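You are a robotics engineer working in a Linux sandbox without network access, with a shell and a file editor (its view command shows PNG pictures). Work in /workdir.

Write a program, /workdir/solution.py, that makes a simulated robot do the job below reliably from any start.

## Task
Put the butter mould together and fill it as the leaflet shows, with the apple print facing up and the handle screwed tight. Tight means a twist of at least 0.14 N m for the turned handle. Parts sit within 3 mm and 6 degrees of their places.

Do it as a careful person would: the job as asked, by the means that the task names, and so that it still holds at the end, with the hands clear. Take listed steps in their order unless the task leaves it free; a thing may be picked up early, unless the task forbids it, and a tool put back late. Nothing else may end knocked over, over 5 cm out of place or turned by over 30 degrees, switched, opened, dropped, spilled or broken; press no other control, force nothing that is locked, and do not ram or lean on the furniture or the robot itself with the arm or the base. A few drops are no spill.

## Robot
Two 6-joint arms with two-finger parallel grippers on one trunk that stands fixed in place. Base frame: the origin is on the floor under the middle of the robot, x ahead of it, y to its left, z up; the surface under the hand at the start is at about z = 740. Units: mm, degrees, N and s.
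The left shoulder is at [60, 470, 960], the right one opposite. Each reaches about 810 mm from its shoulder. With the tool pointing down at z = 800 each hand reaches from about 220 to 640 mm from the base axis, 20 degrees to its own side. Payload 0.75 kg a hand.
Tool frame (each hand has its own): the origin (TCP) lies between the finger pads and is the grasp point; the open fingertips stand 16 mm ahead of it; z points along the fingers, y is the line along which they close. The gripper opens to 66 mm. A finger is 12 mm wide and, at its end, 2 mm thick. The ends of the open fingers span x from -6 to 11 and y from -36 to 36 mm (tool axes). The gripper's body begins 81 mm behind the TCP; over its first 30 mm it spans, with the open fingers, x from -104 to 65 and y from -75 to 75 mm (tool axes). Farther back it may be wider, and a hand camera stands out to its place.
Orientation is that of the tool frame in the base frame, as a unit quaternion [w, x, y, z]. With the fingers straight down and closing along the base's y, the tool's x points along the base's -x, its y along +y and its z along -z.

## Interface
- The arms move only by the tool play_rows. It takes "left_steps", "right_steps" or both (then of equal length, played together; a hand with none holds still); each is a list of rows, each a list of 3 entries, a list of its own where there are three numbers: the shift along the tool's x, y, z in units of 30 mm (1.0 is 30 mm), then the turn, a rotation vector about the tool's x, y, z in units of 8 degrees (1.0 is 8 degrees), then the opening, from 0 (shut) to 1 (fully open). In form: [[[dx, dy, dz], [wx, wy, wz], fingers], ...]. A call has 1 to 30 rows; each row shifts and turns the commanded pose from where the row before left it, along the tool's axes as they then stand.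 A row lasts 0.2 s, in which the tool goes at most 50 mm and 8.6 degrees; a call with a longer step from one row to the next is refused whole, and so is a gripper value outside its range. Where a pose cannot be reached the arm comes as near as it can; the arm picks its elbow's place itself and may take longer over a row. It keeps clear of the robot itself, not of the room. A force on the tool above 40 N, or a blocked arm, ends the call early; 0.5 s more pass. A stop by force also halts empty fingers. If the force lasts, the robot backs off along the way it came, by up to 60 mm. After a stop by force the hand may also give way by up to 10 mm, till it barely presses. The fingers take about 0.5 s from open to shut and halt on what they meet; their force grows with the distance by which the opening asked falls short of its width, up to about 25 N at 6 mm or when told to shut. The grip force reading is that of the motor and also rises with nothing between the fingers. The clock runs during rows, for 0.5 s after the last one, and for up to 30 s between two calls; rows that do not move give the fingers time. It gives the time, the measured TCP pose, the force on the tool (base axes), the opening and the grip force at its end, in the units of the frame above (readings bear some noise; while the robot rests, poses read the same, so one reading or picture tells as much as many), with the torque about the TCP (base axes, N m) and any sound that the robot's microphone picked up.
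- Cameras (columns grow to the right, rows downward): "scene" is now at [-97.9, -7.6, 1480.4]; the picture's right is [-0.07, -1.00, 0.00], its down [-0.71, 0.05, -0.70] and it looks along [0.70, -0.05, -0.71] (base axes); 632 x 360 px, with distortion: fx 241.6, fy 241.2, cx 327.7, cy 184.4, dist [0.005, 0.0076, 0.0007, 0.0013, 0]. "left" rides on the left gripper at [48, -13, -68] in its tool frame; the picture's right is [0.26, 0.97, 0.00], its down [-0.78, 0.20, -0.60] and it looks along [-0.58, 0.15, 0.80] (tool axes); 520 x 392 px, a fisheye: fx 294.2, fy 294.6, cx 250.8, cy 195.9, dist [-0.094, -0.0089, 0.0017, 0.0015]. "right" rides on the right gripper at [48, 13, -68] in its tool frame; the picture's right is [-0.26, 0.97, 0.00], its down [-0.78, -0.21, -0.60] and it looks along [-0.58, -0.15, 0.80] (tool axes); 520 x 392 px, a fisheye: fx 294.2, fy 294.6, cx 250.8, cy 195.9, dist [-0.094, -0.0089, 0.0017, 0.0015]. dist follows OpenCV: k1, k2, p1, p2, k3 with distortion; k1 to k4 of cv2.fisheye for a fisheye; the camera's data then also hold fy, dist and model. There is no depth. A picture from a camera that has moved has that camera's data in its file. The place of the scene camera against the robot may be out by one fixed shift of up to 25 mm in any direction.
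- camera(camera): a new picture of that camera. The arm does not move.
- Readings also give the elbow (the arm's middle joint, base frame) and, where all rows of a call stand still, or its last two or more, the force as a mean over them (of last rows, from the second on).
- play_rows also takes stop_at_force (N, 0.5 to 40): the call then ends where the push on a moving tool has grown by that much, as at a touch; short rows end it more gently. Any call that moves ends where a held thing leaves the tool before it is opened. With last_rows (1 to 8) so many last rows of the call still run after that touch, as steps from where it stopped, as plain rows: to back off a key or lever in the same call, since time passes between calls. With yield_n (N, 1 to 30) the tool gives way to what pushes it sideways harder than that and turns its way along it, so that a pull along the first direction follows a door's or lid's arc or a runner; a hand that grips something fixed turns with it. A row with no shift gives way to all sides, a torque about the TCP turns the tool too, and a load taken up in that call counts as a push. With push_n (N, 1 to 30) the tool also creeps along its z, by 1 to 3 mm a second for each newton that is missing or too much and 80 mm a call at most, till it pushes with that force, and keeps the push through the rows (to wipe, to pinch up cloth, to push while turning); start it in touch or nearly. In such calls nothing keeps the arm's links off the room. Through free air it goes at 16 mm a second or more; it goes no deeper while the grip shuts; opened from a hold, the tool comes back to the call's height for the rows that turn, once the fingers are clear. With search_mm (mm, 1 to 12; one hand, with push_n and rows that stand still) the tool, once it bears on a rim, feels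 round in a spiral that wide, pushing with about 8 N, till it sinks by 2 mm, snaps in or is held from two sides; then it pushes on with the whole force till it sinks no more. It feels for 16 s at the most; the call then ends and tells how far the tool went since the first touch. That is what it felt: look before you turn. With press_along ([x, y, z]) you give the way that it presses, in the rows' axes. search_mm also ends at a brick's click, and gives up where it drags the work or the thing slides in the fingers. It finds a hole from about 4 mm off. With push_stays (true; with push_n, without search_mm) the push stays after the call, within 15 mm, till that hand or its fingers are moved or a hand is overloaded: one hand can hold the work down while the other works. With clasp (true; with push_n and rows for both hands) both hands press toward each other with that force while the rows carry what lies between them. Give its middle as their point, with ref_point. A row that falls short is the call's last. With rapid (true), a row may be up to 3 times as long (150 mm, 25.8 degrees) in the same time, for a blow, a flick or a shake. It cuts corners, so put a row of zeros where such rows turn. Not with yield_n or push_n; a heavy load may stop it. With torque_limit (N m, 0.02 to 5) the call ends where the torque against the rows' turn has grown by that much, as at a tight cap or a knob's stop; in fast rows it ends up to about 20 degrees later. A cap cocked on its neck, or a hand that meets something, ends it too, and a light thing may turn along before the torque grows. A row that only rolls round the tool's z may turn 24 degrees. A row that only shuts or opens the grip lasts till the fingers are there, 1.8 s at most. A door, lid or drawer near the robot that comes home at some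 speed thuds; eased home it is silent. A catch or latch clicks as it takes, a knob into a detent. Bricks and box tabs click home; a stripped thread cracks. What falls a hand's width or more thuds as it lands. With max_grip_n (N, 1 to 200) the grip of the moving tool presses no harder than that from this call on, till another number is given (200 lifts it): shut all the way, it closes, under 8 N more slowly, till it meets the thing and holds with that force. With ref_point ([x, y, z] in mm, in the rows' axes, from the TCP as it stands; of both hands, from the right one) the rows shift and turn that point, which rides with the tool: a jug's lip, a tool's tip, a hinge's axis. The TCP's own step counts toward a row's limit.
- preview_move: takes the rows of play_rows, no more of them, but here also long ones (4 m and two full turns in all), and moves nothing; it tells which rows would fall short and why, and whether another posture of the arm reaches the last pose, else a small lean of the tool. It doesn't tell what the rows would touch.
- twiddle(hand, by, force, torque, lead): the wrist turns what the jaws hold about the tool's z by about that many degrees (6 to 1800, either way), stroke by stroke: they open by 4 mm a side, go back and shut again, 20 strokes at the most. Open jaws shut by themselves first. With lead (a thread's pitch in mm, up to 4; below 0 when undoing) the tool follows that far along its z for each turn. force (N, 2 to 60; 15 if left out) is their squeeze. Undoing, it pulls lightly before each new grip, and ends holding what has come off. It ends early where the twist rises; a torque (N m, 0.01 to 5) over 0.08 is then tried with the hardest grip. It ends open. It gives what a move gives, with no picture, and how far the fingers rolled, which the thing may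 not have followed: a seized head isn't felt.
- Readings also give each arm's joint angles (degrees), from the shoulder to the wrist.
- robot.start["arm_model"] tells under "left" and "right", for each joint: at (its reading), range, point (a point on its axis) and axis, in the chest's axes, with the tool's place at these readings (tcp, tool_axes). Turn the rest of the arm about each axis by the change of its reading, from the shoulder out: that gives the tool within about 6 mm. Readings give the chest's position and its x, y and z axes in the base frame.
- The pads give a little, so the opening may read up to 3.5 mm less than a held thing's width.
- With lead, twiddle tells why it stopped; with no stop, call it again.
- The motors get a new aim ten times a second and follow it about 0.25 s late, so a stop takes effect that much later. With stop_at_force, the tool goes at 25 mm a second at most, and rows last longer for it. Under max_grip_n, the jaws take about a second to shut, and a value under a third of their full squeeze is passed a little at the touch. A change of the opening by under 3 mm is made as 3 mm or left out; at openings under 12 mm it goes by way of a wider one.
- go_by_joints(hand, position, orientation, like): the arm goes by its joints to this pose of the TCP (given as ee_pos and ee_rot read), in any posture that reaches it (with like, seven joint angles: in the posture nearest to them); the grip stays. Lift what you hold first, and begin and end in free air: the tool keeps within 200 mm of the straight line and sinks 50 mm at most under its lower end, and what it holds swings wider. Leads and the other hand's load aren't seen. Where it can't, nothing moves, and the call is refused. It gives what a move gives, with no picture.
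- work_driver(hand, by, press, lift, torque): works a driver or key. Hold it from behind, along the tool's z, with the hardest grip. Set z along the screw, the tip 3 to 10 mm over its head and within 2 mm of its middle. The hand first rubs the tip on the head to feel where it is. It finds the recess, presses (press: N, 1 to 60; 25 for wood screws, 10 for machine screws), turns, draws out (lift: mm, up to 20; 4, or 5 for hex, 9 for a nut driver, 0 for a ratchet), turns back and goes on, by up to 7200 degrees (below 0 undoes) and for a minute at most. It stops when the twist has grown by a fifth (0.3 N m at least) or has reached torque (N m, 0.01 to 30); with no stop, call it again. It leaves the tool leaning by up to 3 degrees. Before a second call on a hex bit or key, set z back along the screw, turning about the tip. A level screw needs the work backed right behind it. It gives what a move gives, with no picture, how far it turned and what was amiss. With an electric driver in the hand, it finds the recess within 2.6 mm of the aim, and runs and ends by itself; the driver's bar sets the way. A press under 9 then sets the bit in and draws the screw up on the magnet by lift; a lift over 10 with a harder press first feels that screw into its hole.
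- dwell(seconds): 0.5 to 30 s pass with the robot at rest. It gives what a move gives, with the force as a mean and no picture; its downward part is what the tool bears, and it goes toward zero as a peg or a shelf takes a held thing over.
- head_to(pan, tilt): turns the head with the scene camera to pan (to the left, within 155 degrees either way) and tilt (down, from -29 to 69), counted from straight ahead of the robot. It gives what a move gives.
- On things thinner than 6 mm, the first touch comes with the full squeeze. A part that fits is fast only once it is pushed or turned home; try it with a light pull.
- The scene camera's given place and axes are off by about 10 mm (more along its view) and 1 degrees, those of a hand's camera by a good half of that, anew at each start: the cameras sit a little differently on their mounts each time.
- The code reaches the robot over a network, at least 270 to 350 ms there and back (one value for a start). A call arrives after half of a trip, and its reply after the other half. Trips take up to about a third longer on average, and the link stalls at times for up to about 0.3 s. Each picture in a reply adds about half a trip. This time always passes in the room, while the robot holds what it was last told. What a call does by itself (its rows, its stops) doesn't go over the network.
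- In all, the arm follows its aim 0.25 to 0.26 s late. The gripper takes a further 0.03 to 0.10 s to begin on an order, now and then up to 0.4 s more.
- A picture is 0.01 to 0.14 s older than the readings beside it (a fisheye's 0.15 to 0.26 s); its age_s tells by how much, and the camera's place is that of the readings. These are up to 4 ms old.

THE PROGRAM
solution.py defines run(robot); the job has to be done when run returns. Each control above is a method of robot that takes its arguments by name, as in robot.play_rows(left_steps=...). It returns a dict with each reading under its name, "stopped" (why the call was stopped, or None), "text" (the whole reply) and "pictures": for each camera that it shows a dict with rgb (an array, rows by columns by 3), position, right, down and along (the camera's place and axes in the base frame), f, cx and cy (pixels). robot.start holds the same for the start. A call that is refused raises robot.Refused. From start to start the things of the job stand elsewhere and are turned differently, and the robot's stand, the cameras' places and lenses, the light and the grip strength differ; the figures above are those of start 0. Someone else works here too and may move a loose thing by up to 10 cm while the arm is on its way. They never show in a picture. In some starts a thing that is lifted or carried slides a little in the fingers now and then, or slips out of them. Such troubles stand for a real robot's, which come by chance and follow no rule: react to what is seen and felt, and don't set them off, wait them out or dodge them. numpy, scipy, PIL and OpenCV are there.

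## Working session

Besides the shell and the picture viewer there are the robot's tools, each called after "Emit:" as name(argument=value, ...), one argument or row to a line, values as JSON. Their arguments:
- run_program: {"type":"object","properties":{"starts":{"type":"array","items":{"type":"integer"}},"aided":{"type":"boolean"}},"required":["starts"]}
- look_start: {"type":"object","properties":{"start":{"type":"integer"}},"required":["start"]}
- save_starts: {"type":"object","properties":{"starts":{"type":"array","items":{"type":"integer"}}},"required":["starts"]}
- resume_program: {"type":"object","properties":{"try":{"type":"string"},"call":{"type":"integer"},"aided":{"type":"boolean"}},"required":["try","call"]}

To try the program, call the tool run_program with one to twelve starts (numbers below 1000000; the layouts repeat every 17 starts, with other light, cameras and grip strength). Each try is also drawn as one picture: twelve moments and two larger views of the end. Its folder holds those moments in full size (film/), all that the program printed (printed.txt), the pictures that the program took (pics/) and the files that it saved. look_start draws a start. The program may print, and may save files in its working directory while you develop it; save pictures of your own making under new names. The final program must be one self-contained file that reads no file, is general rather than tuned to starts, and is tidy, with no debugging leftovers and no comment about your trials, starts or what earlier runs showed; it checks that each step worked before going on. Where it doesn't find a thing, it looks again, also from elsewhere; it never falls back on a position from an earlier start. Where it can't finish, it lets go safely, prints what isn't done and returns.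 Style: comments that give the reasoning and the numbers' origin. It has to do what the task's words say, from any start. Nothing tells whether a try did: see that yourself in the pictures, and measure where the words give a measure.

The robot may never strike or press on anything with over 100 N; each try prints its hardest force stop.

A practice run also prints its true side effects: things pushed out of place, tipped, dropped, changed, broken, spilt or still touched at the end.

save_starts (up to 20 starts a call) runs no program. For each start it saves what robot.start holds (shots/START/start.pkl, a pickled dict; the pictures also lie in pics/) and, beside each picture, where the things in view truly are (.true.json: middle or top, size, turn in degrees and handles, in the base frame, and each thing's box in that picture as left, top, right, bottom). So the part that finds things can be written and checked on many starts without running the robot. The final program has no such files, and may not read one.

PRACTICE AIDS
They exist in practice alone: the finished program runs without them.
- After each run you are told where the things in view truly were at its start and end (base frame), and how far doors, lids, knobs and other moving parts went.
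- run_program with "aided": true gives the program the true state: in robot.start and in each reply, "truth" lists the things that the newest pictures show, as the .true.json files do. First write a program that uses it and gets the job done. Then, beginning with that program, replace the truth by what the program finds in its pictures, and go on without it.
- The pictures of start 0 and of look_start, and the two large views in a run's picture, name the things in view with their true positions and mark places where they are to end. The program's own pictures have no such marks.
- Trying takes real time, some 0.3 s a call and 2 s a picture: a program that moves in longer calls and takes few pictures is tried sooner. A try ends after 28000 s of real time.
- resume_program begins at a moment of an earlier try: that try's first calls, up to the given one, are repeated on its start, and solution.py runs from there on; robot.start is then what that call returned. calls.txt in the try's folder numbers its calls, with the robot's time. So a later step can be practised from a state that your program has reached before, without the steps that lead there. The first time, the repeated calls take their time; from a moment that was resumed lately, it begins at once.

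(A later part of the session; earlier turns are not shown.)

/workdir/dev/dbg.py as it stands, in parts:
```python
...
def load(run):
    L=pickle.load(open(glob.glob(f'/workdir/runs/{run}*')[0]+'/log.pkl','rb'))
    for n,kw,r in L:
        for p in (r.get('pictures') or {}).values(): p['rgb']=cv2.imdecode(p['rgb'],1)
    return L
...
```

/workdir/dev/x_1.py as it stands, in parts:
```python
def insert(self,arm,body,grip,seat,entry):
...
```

Emit:
run_program(
  starts=[51,52,53,54,55,56,57,58,59,60],
)

```text
start 51: the program ran to its end; ended at 1843 s after 562 calls; force stops 0; side effects: none; picture: runs/038_start51/film.png
truly, at the start (base frame, mm): mould base middle [554.0, -38.0, 756.0], turned 99.0 degrees; apple print board middle [392.0, 120.0, 746.0], turned 152.0 degrees; grooved side middle [603.0, 261.0, 786.0], turned -103.0 degrees; end board middle [534.0, -257.0, 781.0], turned -22.0 degrees; mould clamp middle [594.0, -395.0, 759.0], turned -104.0 degrees; grooved side middle [658.0, 248.0, 786.0], turned 77.0 degrees; end board middle [583.0, -277.0, 781.0], turned -22.0 degrees; mould clamp middle [573.0, -486.0, 759.0], turned 89.0 degrees; butter block middle [359.0, -119.0, 762.0], turned 77.0 degrees; pressing board middle [485.0, 362.0, 755.0], turned -132.0 degrees; turned handle middle [660.0, -269.0, 757.0], turned -129.0 degrees; butter slate middle [445.0, -270.0, 743.0], turned -90.0 degrees; short rack middle [559.0, -267.0, 750.0], turned -112.0 degrees; long rack middle [631.0, 254.0, 750.0], turned -103.0 degrees
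truly, at the end (base frame, mm): mould base middle [325.0, -19.0, 756.0], turned 135.0 degrees; grooved side middle [299.0, -44.0, 792.0], turned -45.0 degrees; end board middle [365.0, -58.0, 797.0], turned 135.0 degrees; mould clamp middle [377.0, -71.0, 824.0], turned -45.0 degrees; grooved side middle [350.0, 7.0, 792.0], turned 135.0 degrees; end board middle [285.0, 23.0, 797.0], turned 135.0 degrees; mould clamp middle [273.0, 35.0, 824.0], turned 135.0 degrees; pressing board middle [325.0, -18.0, 835.0], turned 133.0 degrees; turned handle middle [325.0, -18.0, 857.0], turned -43.0 degrees
[69] TROUBLE stopped in row 15 (right hand): the held thing left the tool; the commanded pose is now the measured one
[229] AGAIN side [0.9 -1.0 4.6 -0.0 -3.1 -0.1]
The mould is put together and filled, and its handle is tight.

start 52: the program ran to its end; ended at 892 s after 290 calls; force stops 39, the hardest at 66 N; side effects: butter slate was pushed out of place; picture: runs/038_start52/film.png
truly, at the start (base frame, mm): mould base middle [437.0, 31.0, 756.0], turned 19.0 degrees; apple print board middle [381.0, 293.0, 746.0], turned 98.0 degrees; grooved side middle [500.0, 330.0, 786.0], turned -105.0 degrees; end board middle [594.0, -162.0, 781.0], turned 22.0 degrees; mould clamp middle [596.0, 86.0, 759.0], turned 178.0 degrees; grooved side middle [554.0, 315.0, 786.0], turned 75.0 degrees; end board middle [642.0, -142.0, 781.0], turned 22.0 degrees; mould clamp middle [246.0, -109.0, 759.0], turned 134.0 degrees; butter block middle [740.0, -382.0, 762.0], turned -139.0 degrees; pressing board middle [394.0, 482.0, 755.0], turned -42.0 degrees; turned handle middle [364.0, -219.0, 757.0], turned -16.0 degrees; butter slate middle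 [445.0, -170.0, 743.0], turned -90.0 degrees; short rack middle [618.0, -152.0, 750.0], turned -68.0 degrees; long rack middle [527.0, 322.0, 750.0], turned -105.0 degrees
truly, at the end (base frame, mm): mould base middle [341.0, 19.0, 756.0], turned -14.0 degrees; apple print board middle [341.0, 19.0, 770.0], turned 165.0 degrees; grooved side middle [350.0, 53.0, 792.0], turned 165.0 degrees; end board middle [428.0, -269.0, 781.0], turned 24.0 degrees; mould clamp middle [596.0, 86.0, 759.0], turned 178.0 degrees; grooved side middle [332.0, -15.0, 792.0], turned -14.0 degrees; end board middle [446.0, -213.0, 779.0], turned 27.0 degrees; mould clamp middle [246.0, -109.0, 759.0], turned 134.0 degrees; butter block middle [740.0, -382.0, 762.0], turned -139.0 degrees; pressing board middle [394.0, 482.0, 755.0], turned -42.0 degrees; turned handle middle [306.0, -218.0, 757.0], turned -75.0 degrees; butter slate middle [394.0, -172.0, 743.0], turned -119.0 degrees; short rack middle [446.0, -261.0, 750.0], turned -66.0 degrees
2 (right hand): the force on the tool passed its limit at 42 N (the readings are from after the stop); the commanded pos
[254] FORCE stopped in row 2 ( right [33.3 54.6 60.9 2.7 70.0 -4.5]
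[255] FORCE stopped in row 5 ( right [33.1 55.2 59.6 3.1 70.8 -2.2]
[256] TROUBLE stopped in row 9 (right hand): the force on the tool passed its limit at 40 N (the readings are from after the stop); the commanded pose
[258] FORCE stopped in row 3 ( right [33.2 57.1 55.8 2.9 73.6 -2.4]
[259] FORCE stopped in row 5 ( right [33.2 57.8 54.6 3.0 74.7 -2.0]
[260] TROUBLE stopped in row 10 (right hand): the force on the tool passed its limit at 44 N (the readings are from after the stop); the commanded pos
[262] FORCE stopped in row 3 ( right [33.2 61.3 47.4 2.8 78.4 -3.3]
[263] FORCE stopped in row 6 ( right [33.1 62.2 45.5 3.0 78.9 -2.2]
[264] TROUBLE stopped in row 11 (right hand): the force on the tool passed its limit at 43 N (the readings are from after the stop); the commanded pos
[267] TROUBLE no clear way for the right arm
[273] FORCE stopped in row 3 ( right [34.8 45.2 76.4 2.1 67.2 4.7]
[274] FORCE stopped in row 9 ( right [34.8 45.6 75.7 2.0 67.8 5.0]
[275] TROUBLE stopped in row 17 (right hand): the force on the tool passed its limit at 40 N (the readings are from after the stop); the commanded pos
[277] FORCE stopped in row 3 ( right [35.1 46.3 74.5 1.0 68.5 7.4]
[278] FORCE stopped in row 10  right [35.3 46.7 73.8 0.6 68.9 7.4]
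[279] TROUBLE stopped in row 17 (right hand): the force on the tool passed its limit at 40 N (the readings are from after the stop); the commanded pos
[281] FORCE stopped in row 3 ( right [35.6 47.5 72.4 -0.1 70.0 9.8]
[282] FORCE stopped in row 10  right [35.8 48.6 70.5 -0.7 71.5 10.0]
[283] TROUBLE stopped in row 18 (right hand): the force on the tool passed its limit at 41 N (the readings are from after the stop); the commanded pos
Stopped: stopped in row 18 (right hand): the force on the tool passed its limit at 41 N (the readings are from after the stop); the commanded pose is now the measured one. Not done: the end is not in place; the clamp is not in place; the butter is not in place; the press is not in place; the handle is not in place; the handle is not tight.
[285] FORCE stopped in row 3 ( right [36.1 49.2 69.6 -1.6 71.8 12.4]
[286] FORCE stopped in row 10  right [35.8 50.4 67.9 -0.7 72.6 9.6]
[288] FORCE stopped in row 3 ( right [35.6 50.8 67.2 -0.2 72.9 6.6]
[289] FORCE stopped in row 9 ( right [35.5 51.1 66.6 -0.1 73.5 6.5]

start 53: the program ran to its end; ended at 1613 s after 507 calls; force stops 0; side effects: none; picture: runs/038_start53/film.png
truly, at the start (base frame, mm): mould base middle [552.0, 33.0, 756.0], turned -169.0 degrees; apple print board middle [331.0, 20.0, 746.0], turned 58.0 degrees; grooved side middle [542.0, 339.0, 786.0], turned -66.0 degrees; end board middle [548.0, -178.0, 781.0], turned 3.0 degrees; mould clamp middle [662.0, -231.0, 759.0], turned 15.0 degrees; grooved side middle [592.0, 363.0, 786.0], turned 114.0 degrees; end board middle [600.0, -176.0, 781.0], turned 3.0 degrees; mould clamp middle [639.0, -389.0, 759.0], turned 39.0 degrees; butter block middle [362.0, -192.0, 766.0], turned 37.0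 degrees; pressing board middle [402.0, 300.0, 755.0], turned 23.0 degrees; turned handle middle [537.0, -388.0, 757.0], turned -117.0 degrees; butter slate middle [446.0, -161.0, 743.0], turned -75.0 degrees; short rack middle [574.0, -177.0, 750.0], turned -87.0 degrees; long rack middle [567.0, 351.0, 750.0], turned -66.0 degrees
truly, at the end (base frame, mm): mould base middle [337.0, -3.0, 756.0], turned 167.0 degrees; grooved side middle [328.0, -37.0, 792.0], turned -14.0 degrees; end board middle [281.0, 11.0, 797.0], turned -13.0 degrees; mould clamp middle [409.0, -20.0, 824.0], turned -14.0 degrees; grooved side middle [345.0, 33.0, 792.0], turned 166.0 degrees; end board middle [392.0, -16.0, 797.0], turned -13.0 degrees; mould clamp middle [264.0, 15.0, 824.0], turned 166.0 degrees; pressing board middle [337.0, -2.0, 835.0], turned 164.0 degrees; turned handle middle [337.0, -2.0, 857.0], turned 172.0 degrees
[165] AGAIN side [0.5 0.7 3.9 0.1 -2.6 0.1]
The mould is put together and filled, and its handle is tight.

start 54: the program ran to its end; ended at 1734 s after 525 calls; force stops 0; side effects: none; picture: runs/038_start54/film.png
truly, at the start (base frame, mm): mould base middle [370.0, 253.0, 756.0], turned 21.0 degrees; apple print board middle [551.0, 85.0, 746.0], turned 37.0 degrees; grooved side middle [554.0, 326.0, 786.0], turned -89.0 degrees; end board middle [535.0, -19.0, 781.0], turned -11.0 degrees; mould clamp middle [526.0, -262.0, 759.0], turned 173.0 degrees; grooved side middle [610.0, 327.0, 786.0], turned 91.0 degrees; end board middle [586.0, -29.0, 781.0], turned -11.0 degrees; mould clamp middle [605.0, -275.0, 759.0], turned -13.0 degrees; butter block middle [455.0, -332.0, 762.0], turned 89.0 degrees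; pressing board middle [483.0, 482.0, 755.0], turned 104.0 degrees; turned handle middle [608.0, -121.0, 757.0], turned 170.0 degrees; butter slate middle [445.0, -170.0, 743.0], turned -90.0 degrees; short rack middle [560.0, -24.0, 750.0], turned -101.0 degrees
truly, at the end (base frame, mm): mould base middle [328.0, -2.0, 756.0], turned -180.0 degrees; grooved side middle [328.0, -38.0, 792.0], turned 0.0 degrees; end board middle [271.0, -3.0, 797.0], turned -1.0 degrees; mould clamp middle [402.0, -3.0, 824.0], turned 0.0 degrees; grooved side middle [328.0, 34.0, 792.0], turned 180.0 degrees; end board middle [385.0, -3.0, 797.0], turned 0.0 degrees; mould clamp middle [254.0, -2.0, 824.0], turned 0.0 degrees; pressing board middle [327.0, -3.0, 835.0], turned 178.0 degrees; turned handle middle [327.0, -3.0, 857.0], turned 127.0 degrees
[379] TROUBLE the handle is not where it was
[387] LOST handle
The mould is put together and filled, and its handle is tight.

start 55: the program ran to its end; ended at 1526 s after 480 calls; force stops 0; side effects: none; picture: runs/038_start55/film.png
truly, at the start (base frame, mm): mould base middle [374.0, 115.0, 756.0], turned 38.0 degrees; apple print board middle [436.0, 331.0, 746.0], turned 19.0 degrees; grooved side middle [559.0, 313.0, 786.0], turned -107.0 degrees; end board middle [569.0, -162.0, 781.0], turned -9.0 degrees; mould clamp middle [604.0, -282.0, 759.0], turned -179.0 degrees; grooved side middle [613.0, 297.0, 786.0], turned 73.0 degrees; end board middle [620.0, -170.0, 781.0], turned -9.0 degrees; mould clamp middle [570.0, 24.0, 759.0], turned 131.0 degrees; butter block middle [249.0, -219.0, 762.0], turned 20.0 degrees; pressing board middle [439.0, 455.0, 755.0], turned 47.0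 degrees; turned handle middle [734.0, -342.0, 757.0], turned 97.0 degrees; butter slate middle [445.0, -170.0, 743.0], turned -90.0 degrees; short rack middle [595.0, -166.0, 750.0], turned -99.0 degrees; long rack middle [586.0, 305.0, 750.0], turned -107.0 degrees
truly, at the end (base frame, mm): mould base middle [318.0, 6.0, 756.0], turned 0.0 degrees; grooved side middle [319.0, -31.0, 792.0], turned 0.0 degrees; end board middle [262.0, 6.0, 797.0], turned 180.0 degrees; mould clamp middle [245.0, 5.0, 824.0], turned 180.0 degrees; grooved side middle [319.0, 41.0, 792.0], turned 180.0 degrees; end board middle [376.0, 5.0, 797.0], turned 0.0 degrees; mould clamp middle [393.0, 5.0, 824.0], turned 180.0 degrees; pressing board middle [318.0, 5.0, 835.0], turned -2.0 degrees; turned handle middle [318.0, 5.0, 857.0], turned 17.0 degrees
The mould is put together and filled, and its handle is tight.

start 56: the program ran to its end; ended at 1923 s after 598 calls; force stops 0; side effects: none; picture: runs/038_start56/film.png
truly, at the start (base frame, mm): mould base middle [434.0, 87.0, 756.0], turned 129.0 degrees; apple print board middle [656.0, 431.0, 746.0], turned 88.0 degrees; grooved side middle [533.0, 359.0, 786.0], turned -95.0 degrees; end board middle [541.0, -102.0, 781.0], turned -7.0 degrees; mould clamp middle [725.0, -333.0, 759.0], turned -173.0 degrees; grooved side middle [589.0, 354.0, 786.0], turned 85.0 degrees; end board middle [592.0, -108.0, 781.0], turned -7.0 degrees; mould clamp middle [586.0, -230.0, 759.0], turned 153.0 degrees; butter block middle [440.0, -175.0, 769.0], turned -142.0 degrees; pressing board middle [305.0, 395.0, 755.0], turned -15.0 degrees; turned handle middle [457.0, -315.0, 757.0], turned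 68.0 degrees; butter slate middle [452.0, -131.0, 743.0], turned -79.0 degrees; short rack middle [566.0, -105.0, 750.0], turned -97.0 degrees; long rack middle [561.0, 356.0, 750.0], turned -95.0 degrees
truly, at the end (base frame, mm): mould base middle [290.0, -26.0, 756.0], turned 106.0 degrees; grooved side middle [256.0, -35.0, 792.0], turned -74.0 degrees; end board middle [306.0, -80.0, 797.0], turned 105.0 degrees; mould clamp middle [270.0, 46.0, 824.0], turned 106.0 degrees; grooved side middle [325.0, -16.0, 792.0], turned 106.0 degrees; end board middle [275.0, 30.0, 797.0], turned -75.0 degrees; mould clamp middle [311.0, -96.0, 824.0], turned 106.0 degrees; pressing board middle [290.0, -24.0, 835.0], turned -76.0 degrees; turned handle middle [290.0, -24.0, 857.0], turned 111.0 degrees
[183] AGAIN side [1.2 0.5 4.5 0.1 -2.4 -0.1]
[237] TROUBLE the end is not seen in its seat
[245] STRAIGHTEN left
[388] AGAIN clamp [1.2 -2.0 6.4 -0.0 -0.3 0.1]
The mould is put together and filled, and its handle is tight.

start 57: the program ran to its end; ended at 1371 s after 423 calls; force stops 0; side effects: none; picture: runs/038_start57/film.png
truly, at the start (base frame, mm): mould base middle [460.0, -33.0, 756.0], turned 32.0 degrees; apple print board middle [253.0, 92.0, 746.0], turned 127.0 degrees; grooved side middle [593.0, 198.0, 786.0], turned -95.0 degrees; end board middle [549.0, -265.0, 781.0], turned 7.0 degrees; mould clamp middle [657.0, -200.0, 759.0], turned -178.0 degrees; grooved side middle [648.0, 193.0, 786.0], turned 85.0 degrees; end board middle [600.0, -259.0, 781.0], turned 7.0 degrees; mould clamp middle [284.0, -337.0, 759.0], turned 25.0 degrees; butter block middle [363.0, -214.0, 767.0], turned 160.0 degrees; pressing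 board middle [297.0, 314.0, 755.0], turned 173.0 degrees; turned handle middle [606.0, -398.0, 757.0], turned 176.0 degrees; butter slate middle [437.0, -258.0, 743.0], turned -81.0 degrees; short rack middle [574.0, -262.0, 750.0], turned -83.0 degrees; long rack middle [620.0, 196.0, 750.0], turned -95.0 degrees
truly, at the end (base frame, mm): mould base middle [334.0, -60.0, 756.0], turned -14.0 degrees; apple print board middle [334.0, -60.0, 770.0], turned -14.0 degrees; grooved side middle [324.0, -94.0, 792.0], turned -15.0 degrees; end board middle [388.0, -74.0, 797.0], turned -15.0 degrees; mould clamp middle [652.0, -193.0, 745.0], turned 162.0 degrees; grooved side middle [343.0, -26.0, 792.0], turned 166.0 degrees; end board middle [279.0, -46.0, 797.0], turned 165.0 degrees; mould clamp middle [263.0, -41.0, 823.0], turned 165.0 degrees; butter block middle [363.0, -214.0, 767.0], turned 160.0 degrees; pressing board middle [297.0, 314.0, 755.0], turned 173.0 degrees; turned handle middle [606.0, -398.0, 757.0], turned 176.0 degrees
[182] TROUBLE stopped in row 5 (left hand): the held thing left the tool; the commanded pose is now the measured one
[310] TROUBLE the clamp is not square between the fingers
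[318] LOST clamp
[347] TROUBLE the clamp is out of reach
[355] TROUBLE the clamp is out of reach
[363] TROUBLE the clamp is out of reach
[371] TROUBLE the clamp is out of reach
[379] TROUBLE the clamp is out of reach
[387] TROUBLE the clamp is out of reach
[395] TROUBLE the clamp is out of reach
[403] TROUBLE the clamp is out of reach
[411] TROUBLE the clamp is out of reach
[419] TROUBLE the clamp is out of reach
Stopped: the clamp is out of reach. Not done: the clamp is not in place; the butter is not in place; the press is not in place; the handle is not in place; the handle is not tight.

start 58: the program ran to its end; ended at 1608 s after 491 calls; force stops 0; side effects: none; picture: runs/038_start58/film.png
truly, at the start (base frame, mm): mould base middle [457.0, 144.0, 756.0], turned -99.0 degrees; apple print board middle [321.0, 310.0, 746.0], turned -87.0 degrees; grooved side middle [573.0, 309.0, 786.0], turned -90.0 degrees; end board middle [563.0, -101.0, 781.0], turned 7.0 degrees; mould clamp middle [603.0, 51.0, 759.0], turned -168.0 degrees; grooved side middle [629.0, 308.0, 786.0], turned 90.0 degrees; end board middle [614.0, -95.0, 781.0], turned 7.0 degrees; mould clamp middle [711.0, -225.0, 759.0], turned -119.0 degrees; butter block middle [433.0, -209.0, 762.0], turned -80.0 degrees; pressing board middle [728.0, 398.0, 755.0], turned 18.0 degrees; turned handle middle [449.0, -316.0, 757.0], turned 92.0 degrees; butter slate middle [445.0, -70.0, 743.0], turned -90.0 degrees; short rack middle [588.0, -98.0, 750.0], turned -83.0 degrees
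truly, at the end (base frame, mm): mould base middle [305.0, -38.0, 756.0], turned -107.0 degrees; grooved side middle [270.0, -27.0, 792.0], turned -107.0 degrees; end board middle [322.0, 17.0, 797.0], turned -108.0 degrees; mould clamp middle [326.0, 33.0, 824.0], turned -107.0 degrees; grooved side middle [339.0, -48.0, 792.0], turned 73.0 degrees; end board middle [289.0, -92.0, 797.0], turned -107.0 degrees; mould clamp middle [283.0, -108.0, 824.0], turned -107.0 degrees; pressing board middle [304.0, -38.0, 835.0], turned -109.0 degrees; turned handle middle [304.0, -38.0, 857.0], turned -102.0 degrees
[62] TROUBLE the base is not where it was
[71] LOST base
The mould is put together and filled, and its handle is tight.

start 59: the program ran to its end; ended at 2875 s after 862 calls; force stops 2, the hardest at 46 N; side effects: none; picture: runs/038_start59/film.png
truly, at the start (base frame, mm): mould base middle [530.0, 20.0, 756.0], turned 6.0 degrees; apple print board middle [522.0, 208.0, 746.0], turned -15.0 degrees; grooved side middle [582.0, 352.0, 786.0], turned -86.0 degrees; end board middle [545.0, -143.0, 781.0], turned -26.0 degrees; mould clamp middle [655.0, -282.0, 759.0], turned 58.0 degrees; grooved side middle [638.0, 356.0, 786.0], turned 94.0 degrees; end board middle [592.0, -166.0, 781.0], turned -26.0 degrees; mould clamp middle [438.0, -339.0, 759.0], turned 124.0 degrees; butter block middle [308.0, 39.0, 762.0], turned 122.0 degrees; pressing board middle [272.0, 292.0, 755.0], turned -131.0 degrees; turned handle middle [474.0, -415.0, 757.0], turned 61.0 degrees; butter slate middle [445.0, -170.0, 743.0], turned -90.0 degrees; short rack middle [568.0, -155.0, 750.0], turned -116.0 degrees; long rack middle [610.0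, 354.0, 750.0], turned -86.0 degrees
truly, at the end (base frame, mm): mould base middle [314.0, 15.0, 756.0], turned -31.0 degrees; grooved side middle [296.0, -16.0, 792.0], turned -31.0 degrees; end board middle [265.0, 44.0, 797.0], turned -31.0 degrees; mould clamp middle [378.0, -23.0, 824.0], turned 149.0 degrees; grooved side middle [333.0, 46.0, 792.0], turned 149.0 degrees; end board middle [363.0, -15.0, 797.0], turned -31.0 degrees; mould clamp middle [250.0, 54.0, 824.0], turned 149.0 degrees; butter block middle [314.0, 15.0, 798.0], turned -30.0 degrees; pressing board middle [315.0, 15.0, 835.0], turned -33.0 degrees; turned handle middle [315.0, 15.0, 857.0], turned -29.0 degrees
[128] TROUBLE stopped in row 11 (left hand): the held thing left the tool; the commanded pose is now the measured one
[167] AGAIN print [-8.4 4.0 8.0 0.8 7.3 -0.4]
[182] AGAIN print [-7.1 2.1 10.6 1.0 0.6 1.0]
[196] AGAIN print [-1.5 0.8 9.7 1.5 1.9 1.3]
[210] AGAIN print [-5.0 3.6 10.0 0.6 2.8 0.9]
[211] TROUBLE the print does not go in
[271] AGAIN print [0.0 -5.2 6.3 -2.1 6.5 -0.4]
[286] AGAIN print [-0.0 -5.6 6.9 -0.3 7.1 -1.0]
[299] AGAIN print [0.5 -6.0 8.2 -1.2 4.1 -1.4]
[311] AGAIN print [-4.2 4.3 6.9 -1.5 6.9 0.1]
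[312] TROUBLE the print does not go in
[371] AGAIN print [-1.3 -4.1 7.8 -1.0 7.8 -0.1]
[386] AGAIN print [-0.2 -3.4 6.8 -1.3 7.6 -0.6]
[403] AGAIN print [1.3 0.7 5.8 -1.7 0.4 0.3]
[416] AGAIN print [-1.0 -4.3 10.0 -0.6 0.6 -1.9]
[417] TROUBLE the print does not go in
[475] FORCE stopped in row 10  left [-14.6 30.3 91.2 8.2 46.2 65.3]
[484] FORCE stopped in row 11  left [-13.5 32.5 89.6 8.7 40.3 66.3]
[490] TROUBLE the fingers do not get down to the side
[535] AGAIN side [2.1 -0.8 4.3 -0.2 -2.7 0.1]
The mould is put together and filled, and its handle is tight.

start 60: the program ran to its end; ended at 1734 s after 518 calls; force stops 0; side effects: none; picture: runs/038_start60/film.png
truly, at the start (base frame, mm): mould base middle [552.0, 60.0, 756.0], turned -87.0 degrees; apple print board middle [287.0, 219.0, 746.0], turned -94.0 degrees; grooved side middle [502.0, 346.0, 786.0], turned -123.0 degrees; end board middle [610.0, -139.0, 781.0], turned -11.0 degrees; mould clamp middle [395.0, -377.0, 759.0], turned -128.0 degrees; grooved side middle [549.0, 315.0, 786.0], turned 57.0 degrees; end board middle [661.0, -148.0, 781.0], turned -11.0 degrees; mould clamp middle [742.0, -282.0, 759.0], turned -42.0 degrees; butter block middle [409.0, 129.0, 762.0], turned -58.0 degrees; pressing board middle [287.0, 436.0, 755.0], turned 30.0 degrees; turned handle middle [548.0, -133.0, 757.0], turned -123.0 degrees; butter slate middle [445.0, -170.0, 743.0], turned -90.0 degrees; short rack middle [635.0, -144.0, 750.0], turned -101.0 degrees
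truly, at the end (base frame, mm): mould base middle [318.0, -11.0, 756.0], turned -61.0 degrees; grooved side middle [286.0, -28.0, 792.0], turned -62.0 degrees; end board middle [345.0, -61.0, 797.0], turned -62.0 degrees; mould clamp middle [353.0, -76.0, 824.0], turned 119.0 degrees; grooved side middle [349.0, 6.0, 792.0], turned 119.0 degrees; end board middle [291.0, 39.0, 797.0], turned -62.0 degrees; mould clamp middle [282.0, 54.0, 824.0], turned -61.0 degrees; pressing board middle [317.0, -11.0, 835.0], turned -64.0 degrees; turned handle middle [317.0, -11.0, 857.0], turned -46.0 degrees
The mould is put together and filled, and its handle is tight.
```

```bash
cd /workdir && cat dev/n.sh; sh dev/n.sh 038_start52 185 262 'mould|hold' 170
```

```text
# notes of a run between two call numbers, without the routine lines
awk -v a=$2 -v b=$3 '{n=substr($1,2)+0} n>=a && n<=b' /workdir/runs/$1*/notes.txt | grep -vE "${4:- (hold|mould) }" | cut -c1-${5:-120}
[190] gripped 8.8 33.4
[195] confirm end 0.81 [-0.9 -0.4 0.5 -0.0 -0.1 -0.0]
[195] plan end 2.19 right [0.0 4.7 58.6 110.4 -110.4 29.6] 0
[197] confirm end 0.9 [0.8 -15.7 -0.2 -0.1 -0.6 0.1]
[199] FORCE stopped in row 3 ( right [19.5 67.6 16.9 32.8 85.3 101.9]
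[204] confirm end 0.91 [-0.2 -1.7 0.3 0.1 0.2 0.1]
[205] FORCE stopped in row 2 ( right [19.3 68.2 20.6 33.4 84.4 100.8]
[206] FORCE stopped in row 18  right [19.4 68.4 21.4 33.0 81.7 99.6]
[210] FORCE stopped in row 6 ( right [19.5 68.2 20.3 33.4 82.2 99.8]
[211] at grip [4.9 0.0 -8.0 -0.8 0.1 -0.7]
[216] confirm end 0.91 [0.5 -1.0 0.3 0.1 0.2 0.0]
[221] confirm end 0.94 [0.7 -0.1 -0.7 0.0 0.0 0.0]
[225] at grip [19.5 11.7 -30.0 -3.9 0.7 -2.2]
[230] confirm end 0.92 [-0.3 -0.7 0.6 0.0 -0.0 0.0]
[230] TROUBLE the fingers do not get down to the end
[233] FORCE stopped in row 13  right [27.1 64.3 38.9 13.9 76.4 41.1]
[234] FORCE stopped in row 15  right [27.7 64.2 39.5 12.3 76.7 36.5]
[235] TROUBLE stopped in row 24 (right hand): the force on the tool passed its limit at 40 N (the readings are from after the stop); the commanded pose is now the measure
[237] TROUBLE right hand out of reach, approached as far as the arm can
[239] FORCE stopped in row 5 ( right [28.0 68.0 21.0 11.2 83.1 37.1]
[241] FORCE stopped in row 15  right [31.7 64.4 36.8 2.6 77.3 7.3]
[242] FORCE stopped in row 12  right [32.0 62.6 40.7 1.9 75.4 5.0]
[243] TROUBLE stopped in row 26 (right hand): the force on the tool passed its limit at 40 N (the readings are from after the stop); the commanded pose is now the measure
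[245] FORCE stopped in row 6 ( right [32.1 67.9 22.8 1.7 80.1 6.0]
[250] FORCE stopped in row 3 ( right [33.2 52.7 64.7 2.8 66.7 -1.7]
[251] FORCE stopped in row 6 ( right [33.1 53.3 63.5 3.1 67.8 -2.6]
[252] TROUBLE stopped in row 12 (right hand): the force on the tool passed its limit at 42 N (the readings are from after the stop); the commanded pose is now the measure
[254] FORCE stopped in row 2 ( right [33.3 54.6 60.9 2.7 70.0 -4.5]
[255] FORCE stopped in row 5 ( right [33.1 55.2 59.6 3.1 70.8 -2.2]
[256] TROUBLE stopped in row 9 (right hand): the force on the tool passed its limit at 40 N (the readings are from after the stop); the commanded pose is now the measured
[258] FORCE stopped in row 3 ( right [33.2 57.1 55.8 2.9 73.6 -2.4]
[259] FORCE stopped in row 5 ( right [33.2 57.8 54.6 3.0 74.7 -2.0]
[260] TROUBLE stopped in row 10 (right hand): the force on the tool passed its limit at 44 N (the readings are from after the stop); the commanded pose is now the measure
[262] FORCE stopped in row 3 ( right [33.2 61.3 47.4 2.8 78.4 -3.3]
```

View /workdir/runs/038_start52/film.png

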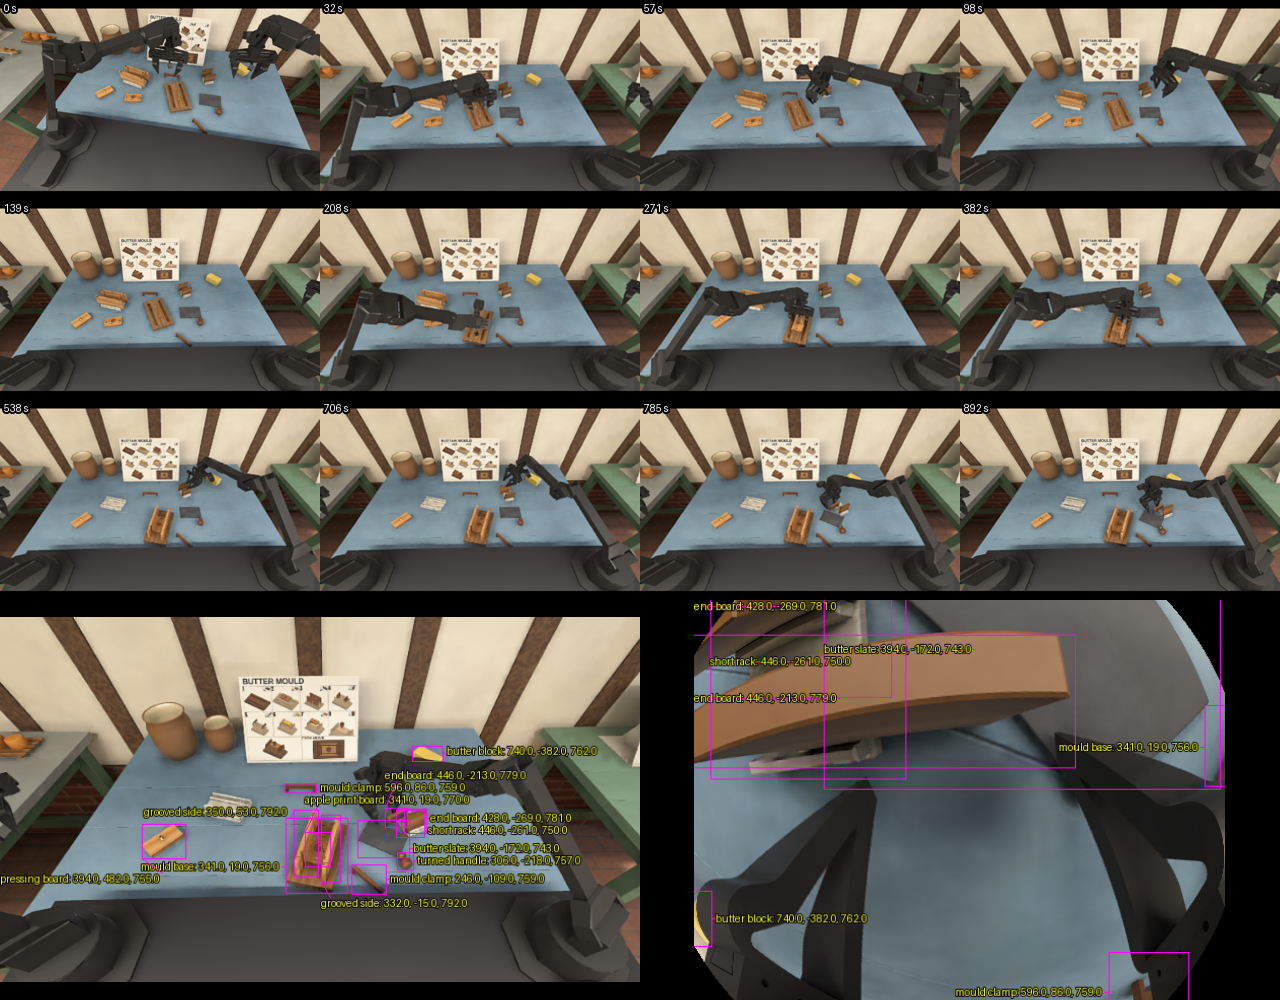

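```bash
cd /workdir && cat dev/replay.py | head -60; sh dev/n.sh 038_start52 150 196 'mould|hold' 170
```

```text
"replay a logged run through the current solution.py: replay(run, hook)"
import sys;sys.path.insert(0,'/workdir/dev')
import dbg
from dbg import *
class Done(BaseException): pass
class Fake:
    class Refused(Exception): pass
    def __init__(s,L,stop): s.L=L;s.start=L[0][2];s.i=1;s.last=s.start;s.stop=stop
    def __getattr__(s,name):
        def g(**kw):
            if s.i>=len(s.L) or s.i>=s.stop: raise Done()
            if name=='camera':
                while s.L[s.i][0]!='camera': s.i+=1;print('skipped',s.i)
            elif s.L[s.i][0]=='camera': print('extra',s.i);return s.last
            r=s.L[s.i][2];s.i+=1
            if 'left_ee_pos' in r: s.last=r
            return r
        return g
def replay(run,stop=10**9,patch=None,quiet=0,own=False):
    src=open(glob.glob(f'/workdir/runs/{run}*')[0]+'/solution.py' if own else '/workdir/solution.py').read()
    G={};exec(compile(src,'solution.py','exec'),G);F=Fake(load(run),stop)
    G['Recorder'].dump=lambda s:None
    n0=G['note'];G['note']=lambda *a:n0(*a) if F.i>quiet else None
    W0=G['World'].__init__
    def init(s): W0(s);G['WORLD']=s
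    G['World'].__init__=init
    P0=G['Picture'].__init__;G['PICS']={}
    def pinit(s,*a,**k): P0(s,*a,**k);s.index=F.i;G['PICS']={**dict(list(G['PICS'].items())[-3:]),F.i:s}
    G['Picture'].__init__=pinit
    G['F']=F
    if patch: patch(G)
    try: G['run'](F)
    except Done: pass
    except G['Trouble'] as e: print('Trouble',e)
    return G
def trace(G,lo,hi,z=1.5):
    "print details of matches and draw overlays for pictures lo..hi"
    S=G['Sighting'];r0=S.refine;ims=G['IMS']=[]
    def refine(s,T,cov,x):
        r=r0(s,T,cov,x)
        if lo<=s.picture.index<=hi:
            kind=[k for k,v in G['SHAPES'].items() if v is s.shape]
            print('   ',s.picture.index,kind,'n',len(s.points),'view %.2f'%s.in_view,'x0',x,'x',r[0],'share %.2f col %.2f'%(r[3],s.colour_share(T@step(r[0]))))
        return r
    S.refine=refine
    o0=G['World'].observe
    def observe(s,p,*a,**k):
        r=o0(s,p,*a,**k)
        if lo<=p.index<=hi:
            im=overlay(s,p,z);cv2.putText(im,str(p.index),(5,20),0,.6,(0,255,255),2);ims.append(im)
        return r
    G['World'].observe=observe
if __name__=='__main__':
    lo,hi=int(sys.argv[2]),int(sys.argv[3]);z=float(sys.argv[4]) if len(sys.argv)>4 else 1.5
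    G=replay(sys.argv[1],hi+1,lambda G:trace(G,lo,hi,z),lo,own='own' in sys.argv)
    if G['IMS']: montage(G['IMS'],min(len(G['IMS']),2 if z>1.2 else 3))
[152] confirm side 0.93 [0.1 0.1 0.1 0.2 0.0 -0.0]
[153] at grip [-0.4 -0.3 -2.6 0.1 0.1 -0.1]
[154] gripped 11.2 32.6
[158] wait [-0.1 0.1 53.4 -0.1 -2.2 0.0]
[161] hover [-0.0 -0.4 32.9 -0.1 0.1 -0.2]
[163] hover [0.6 0.3 27.1 -0.0 0.1 -0.1]
[164] down 18 [-0.0 0.3 18.3 -0.0 0.1 -0.2] [1.5 -2.5 -2.1]
[165] down 6 [-0.2 -0.5 6.2 -0.1 0.1 0.2] [5.3 -7.8 -1.3]
[166] down -1 [0.0 0.1 0.3 0.1 0.1 -0.1] [3.5 -4.6 0.0]
[167] end [0.1 0.3 0.3 0.0 0.1 -0.1]
[170] seated side 0.86 [0.1 0.3 0.2 -0.1 -0.1 -0.0] [0, 0]
[170] plan end inf None
[170] nearer end inf 6.56 slide right [-39.0 -0.4 -0.1 0.0 0.0 -12.0] -25
[173] confirm end 0.83 [-2.2 1.1 0.8 0.0 -0.3 0.0]
[178] confirm end 0.83 [-0.3 0.4 0.8 -0.0 0.1 -0.1]
[181] at grip [-1.5 -0.2 1.8 0.1 -0.2 -0.0]
[190] gripped 8.8 33.4
[195] confirm end 0.81 [-0.9 -0.4 0.5 -0.0 -0.1 -0.0]
[195] plan end 2.19 right [0.0 4.7 58.6 110.4 -110.4 29.6] 0
```

```bash
cd /workdir/dev && cat > tr.py <<'E'
"trace of calls: tr.py RUN lo hi [side]"
import sys;sys.path.insert(0,'/workdir/dev')
from replay import *
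L=load(sys.argv[1]);side=sys.argv[4] if len(sys.argv)>4 else 'right'
for i in range(int(sys.argv[2]),min(int(sys.argv[3])+1,len(L))):
    n,kw,r=L[i]
    if n=='camera': continue
    rows=kw.get(side+'_steps',[])
    print(i,n[:4],len(rows),'pos',np.round(r[side+'_ee_pos']).astype(int),'F',np.round(r[side+'_force']).astype(int),'q',np.round(r[side+'_joint angles'],0).astype(int)[[0,1,3,4,5,6]],'w',r[side+'_gripper_width'],(r['stopped'] or '')[11:17],(r['stopped'] or '')[60:76],'ADRIFT' if r['stopped'] and 'now the measured' not in r['stopped'] else '',[k[:30] for k in r if 'reach' in k])
E
python tr.py 038_start52 183 266
```

```text
183 play 3 pos [ 596 -170  820] F [ 6  2 -1] q [ 21  55  51  28  64 107] w 34.9    []
184 play 3 pos [ 596 -170  820] F [ 6  2 -2] q [ 21  55  51  29  64 107] w 31.0    []
185 play 3 pos [ 596 -170  820] F [ 6  3 -1] q [ 21  55  51  29  64 107] w 27.0    []
186 play 3 pos [ 596 -171  820] F [10  3 -2] q [ 21  55  51  28  64 107] w 23.0    []
187 play 3 pos [ 596 -171  820] F [-10  -4  -2] q [ 21  55  51  28  64 107] w 19.1    []
188 play 3 pos [ 597 -170  821] F [13  5 -1] q [ 21  55  51  28  63 107] w 15.1    []
189 play 3 pos [ 596 -170  821] F [6 2 0] q [ 21  55  51  28  64 108] w 10.6    []
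190 play 3 pos [ 597 -170  821] F [17  7  0] q [ 21  55  51  29  63 107] w 8.8    []
191 play 14 pos [ 597 -169  821] F [15  5 -1] q [ 21  55  51  29  63 107] w 8.8    []
192 play 26 pos [ 563 -185  822] F [-7 -2 -1] q [20 50 61 30 65 92] w 8.8    []
193 play 3 pos [ 564 -185  822] F [-3 -1 -1] q [20 50 61 30 65 92] w 19.8    []
194 play 25 pos [ 561 -185  865] F [-2 -1 -3] q [20 47 59 30 70 94] w 19.8    []
196 play 10 pos [ 613 -173  859] F [-21  -6   0] q [18 65 26 33 83 99] w 54.7    []
198 play 19 pos [ 618 -158  877] F [-31 -11  11] q [ 20  68  18  33  85 101] w 54.7    []
199 play 22 pos [ 619 -158  884] F [-11  -3   1] q [ 20  68  17  33  85 102] w 54.7 row 3  its limit at 40   []
200 play 30 pos [ 603 -162  815] F [ 2  2 -1] q [20 69 26 33 81 99] w 54.7    []
201 play 5 pos [ 603 -162  814] F [14  5 -1] q [20 69 26 33 81 99] w 54.7    []
202 play 21 pos [ 608 -162  847] F [-9 -3  7] q [ 19  68  22  33  84 101] w 54.7    []
203 play 15 pos [ 612 -161  850] F [-33 -12   6] q [ 19  68  22  34  84 100] w 54.7    []
205 play 26 pos [ 613 -161  857] F [-12  -4  -2] q [ 19  68  21  33  84 101] w 54.7 row 2  its limit at 40   []
206 play 30 pos [ 619 -159  851] F [11  4 -1] q [ 19  68  21  33  82 100] w 54.7 row 18  its limit at 40  []
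207 play 26 pos [ 613 -159  828] F [-22  -7   2] q [20 69 25 34 80 98] w 54.7    []
208 play 17 pos [ 611 -160  820] F [13  4  0] q [20 69 26 33 80 98] w 54.7    []
209 play 15 pos [ 616 -158  837] F [-1 -1  4] q [20 69 23 34 80 99] w 54.7    []
210 play 19 pos [ 620 -157  860] F [ 0 -1  3] q [ 20  68  20  33  82 100] w 54.7 row 6  its limit at 40   []
211 play 20 pos [ 612 -160  823] F [5 2 2] q [20 68 27 34 79 97] w 54.7    []
212 play 18 pos [ 609 -162  844] F [-1  0 -1] q [ 19  67  25  33  82 100] w 54.7    []
213 play 14 pos [ 608 -162  845] F [26  9 -3] q [19 67 25 34 82 99] w 54.7    []
214 play 15 pos [ 604 -164  849] F [24  9 -2] q [ 19  66  26  33  83 100] w 54.7    []
215 play 16 pos [ 604 -162  860] F [-8 -2 -1] q [ 19  66  24  33  85 101] w 54.7    []
217 play 18 pos [ 609 -161  860] F [-16  -5   0] q [ 19  66  24  33  84 100] w 54.7    []
218 play 18 pos [ 610 -159  856] F [15  6 -1] q [ 20  66  24  33  83 100] w 54.7    []
219 play 17 pos [ 610 -161  854] F [-6 -1 -3] q [ 19  66  25  33  82 100] w 54.7    []
220 play 16 pos [ 609 -161  853] F [-10  -4  -3] q [ 20  66  25  33  82 100] w 54.7    []
222 play 27 pos [ 619 -155  857] F [-11  -3  -2] q [20 66 24 34 80 98] w 54.7    []
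223 play 25 pos [ 620 -155  859] F [14  4  0] q [20 67 24 34 80 98] w 54.7    []
224 play 25 pos [ 622 -155  858] F [-4 -1  0] q [20 66 24 34 79 98] w 54.7    []
225 play 25 pos [ 622 -157  849] F [24  8 -2] q [20 67 25 34 78 97] w 54.7    []
226 play 17 pos [ 608 -161  852] F [-10  -3  -3] q [20 66 26 33 82 99] w 54.7    []
227 play 16 pos [ 608 -161  856] F [-3  0 -2] q [ 20  66  25  33  83 100] w 54.7    []
228 play 17 pos [ 607 -162  846] F [26  9 -5] q [ 19  66  26  33  82 100] w 54.7    []
229 play 15 pos [ 605 -163  845] F [26  9 -4] q [ 19  67  25  33  83 100] w 54.7    []
231 play 3 pos [ 605 -163  846] F [20  7 -3] q [ 19  67  25  33  83 100] w 65.9    []
232 play 10 pos [ 598 -166  849] F [-8 -2 -3] q [ 19  66  25  33  86 101] w 65.9    []
233 play 17 pos [ 564 -159  773] F [-19 -10   2] q [27 64 39 14 77 41] w 65.9 row 13  its limit at 49  []
234 play 30 pos [ 560 -160  771] F [10  6  3] q [28 64 39 12 77 36] w 66.1 row 15  its limit at 40  []
235 play 30 pos [ 558 -161  770] F [6 3 2] q [28 64 41 11 76 33] w 66.1 row 24  its limit at 40  []
236 play 3 pos [ 561 -159  774] F [-18 -10   3] q [28 64 39 11 77 33] w 65.9    []
237 play 26 pos [ 608 -135  856] F [-23 -13  11] q [28 68 17 11 83 35] w 65.9    ['right hand out of reach, appro']
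238 play 3 pos [ 608 -135  856] F [-26 -13  11] q [28 68 17 11 83 35] w 65.9    []
239 play 10 pos [ 597 -142  828] F [20 10 -4] q [28 68 21 11 83 37] w 65.9 row 5  its limit at 40   []
240 play 7 pos [ 605 -137  845] F [ 1  0 -4] q [28 72 11 11 87 38] w 65.9    []
241 play 15 pos [ 562 -149  778] F [-19 -12   2] q [32 64 37  3 77  7] w 65.9 row 15  its limit at 40  []
242 play 14 pos [ 557 -152  777] F [8 6 4] q [32 63 41  2 75  5] w 65.9 row 12  its limit at 40  []
243 play 26 pos [ 552 -155  776] F [9 6 3] q [32 62 43  2 75  4] w 65.9 row 26  its limit at 40  []
244 play 3 pos [ 554 -153  780] F [-17 -11   2] q [32 62 42  2 76  4] w 65.9    []
245 play 26 pos [ 593 -129  817] F [21 13 -5] q [32 68 23  2 80  6] w 65.9 row 6  its limit at 40   []
246 play 23 pos [ 589 -130  852] F [-21 -13  10] q [32 68 17  2 87  6] w 65.9    []
247 play 26 pos [ 590 -131  836] F [-22 -13   7] q [32 68 20  2 84  4] w 65.9    []
248 play 18 pos [ 490 -178  761] F [16 10 -6] q [33 50 68  3 65  4] w 65.9    []
250 play 16 pos [ 496 -174  758] F [11  6  4] q [33 53 65  3 67 -2] w 65.9 row 3  its limit at 66   []
251 play 30 pos [ 497 -173  758] F [4 2 4] q [33 53 64  3 68 -3] w 65.9 row 6  its limit at 41   []
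252 play 30 pos [ 498 -173  758] F [8 5 4] q [33 54 63  3 68 -3] w 65.9 row 12  its limit at 42  []
253 play 3 pos [ 498 -173  758] F [11  7  2] q [33 53 63  3 68 -3] w 65.9    []
254 play 26 pos [ 499 -171  758] F [12  7  3] q [33 55 61  3 70 -5] w 65.9 row 2  its limit at 60   []
255 play 30 pos [ 501 -170  758] F [11  8  3] q [33 55 60  3 71 -2] w 65.7 row 5  its limit at 42   []
256 play 30 pos [ 501 -170  758] F [3 2 2] q [33 55 59  3 71 -2] w 65.9 row 9  its limit at 40   []
257 play 3 pos [ 501 -170  758] F [3 2 2] q [33 55 59  3 71 -2] w 65.9    []
258 play 26 pos [ 505 -168  758] F [12  8  3] q [33 57 56  3 74 -2] w 65.7 row 3  its limit at 49   []
259 play 30 pos [ 505 -167  758] F [12  8  4] q [33 58 54  3 75 -2] w 65.7 row 5  its limit at 41   []
260 play 30 pos [ 507 -166  758] F [2 3 3] q [33 58 53  3 76 -2] w 65.9 row 10  its limit at 44  []
261 play 3 pos [ 507 -166  758] F [3 2 2] q [33 58 53  3 76 -2] w 65.9    []
262 play 26 pos [ 516 -160  758] F [13  8  2] q [33 61 47  3 78 -3] w 65.9 row 3  its limit at 50   []
263 play 30 pos [ 520 -158  758] F [16 12  2] q [33 62 45  3 79 -2] w 65.7 row 6  its limit at 42   []
264 play 30 pos [ 524 -155  758] F [14  9  2] q [33 63 43  3 80 -2] w 65.7 row 11  its limit at 43  []
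265 play 3 pos [ 524 -155  758] F [3 3 1] q [33 63 43  3 79 -2] w 65.9    []
266 play 26 pos [ 554 -136  774] F [-19 -12   3] q [33 69 28  3 84 -3] w 65.9    []
```

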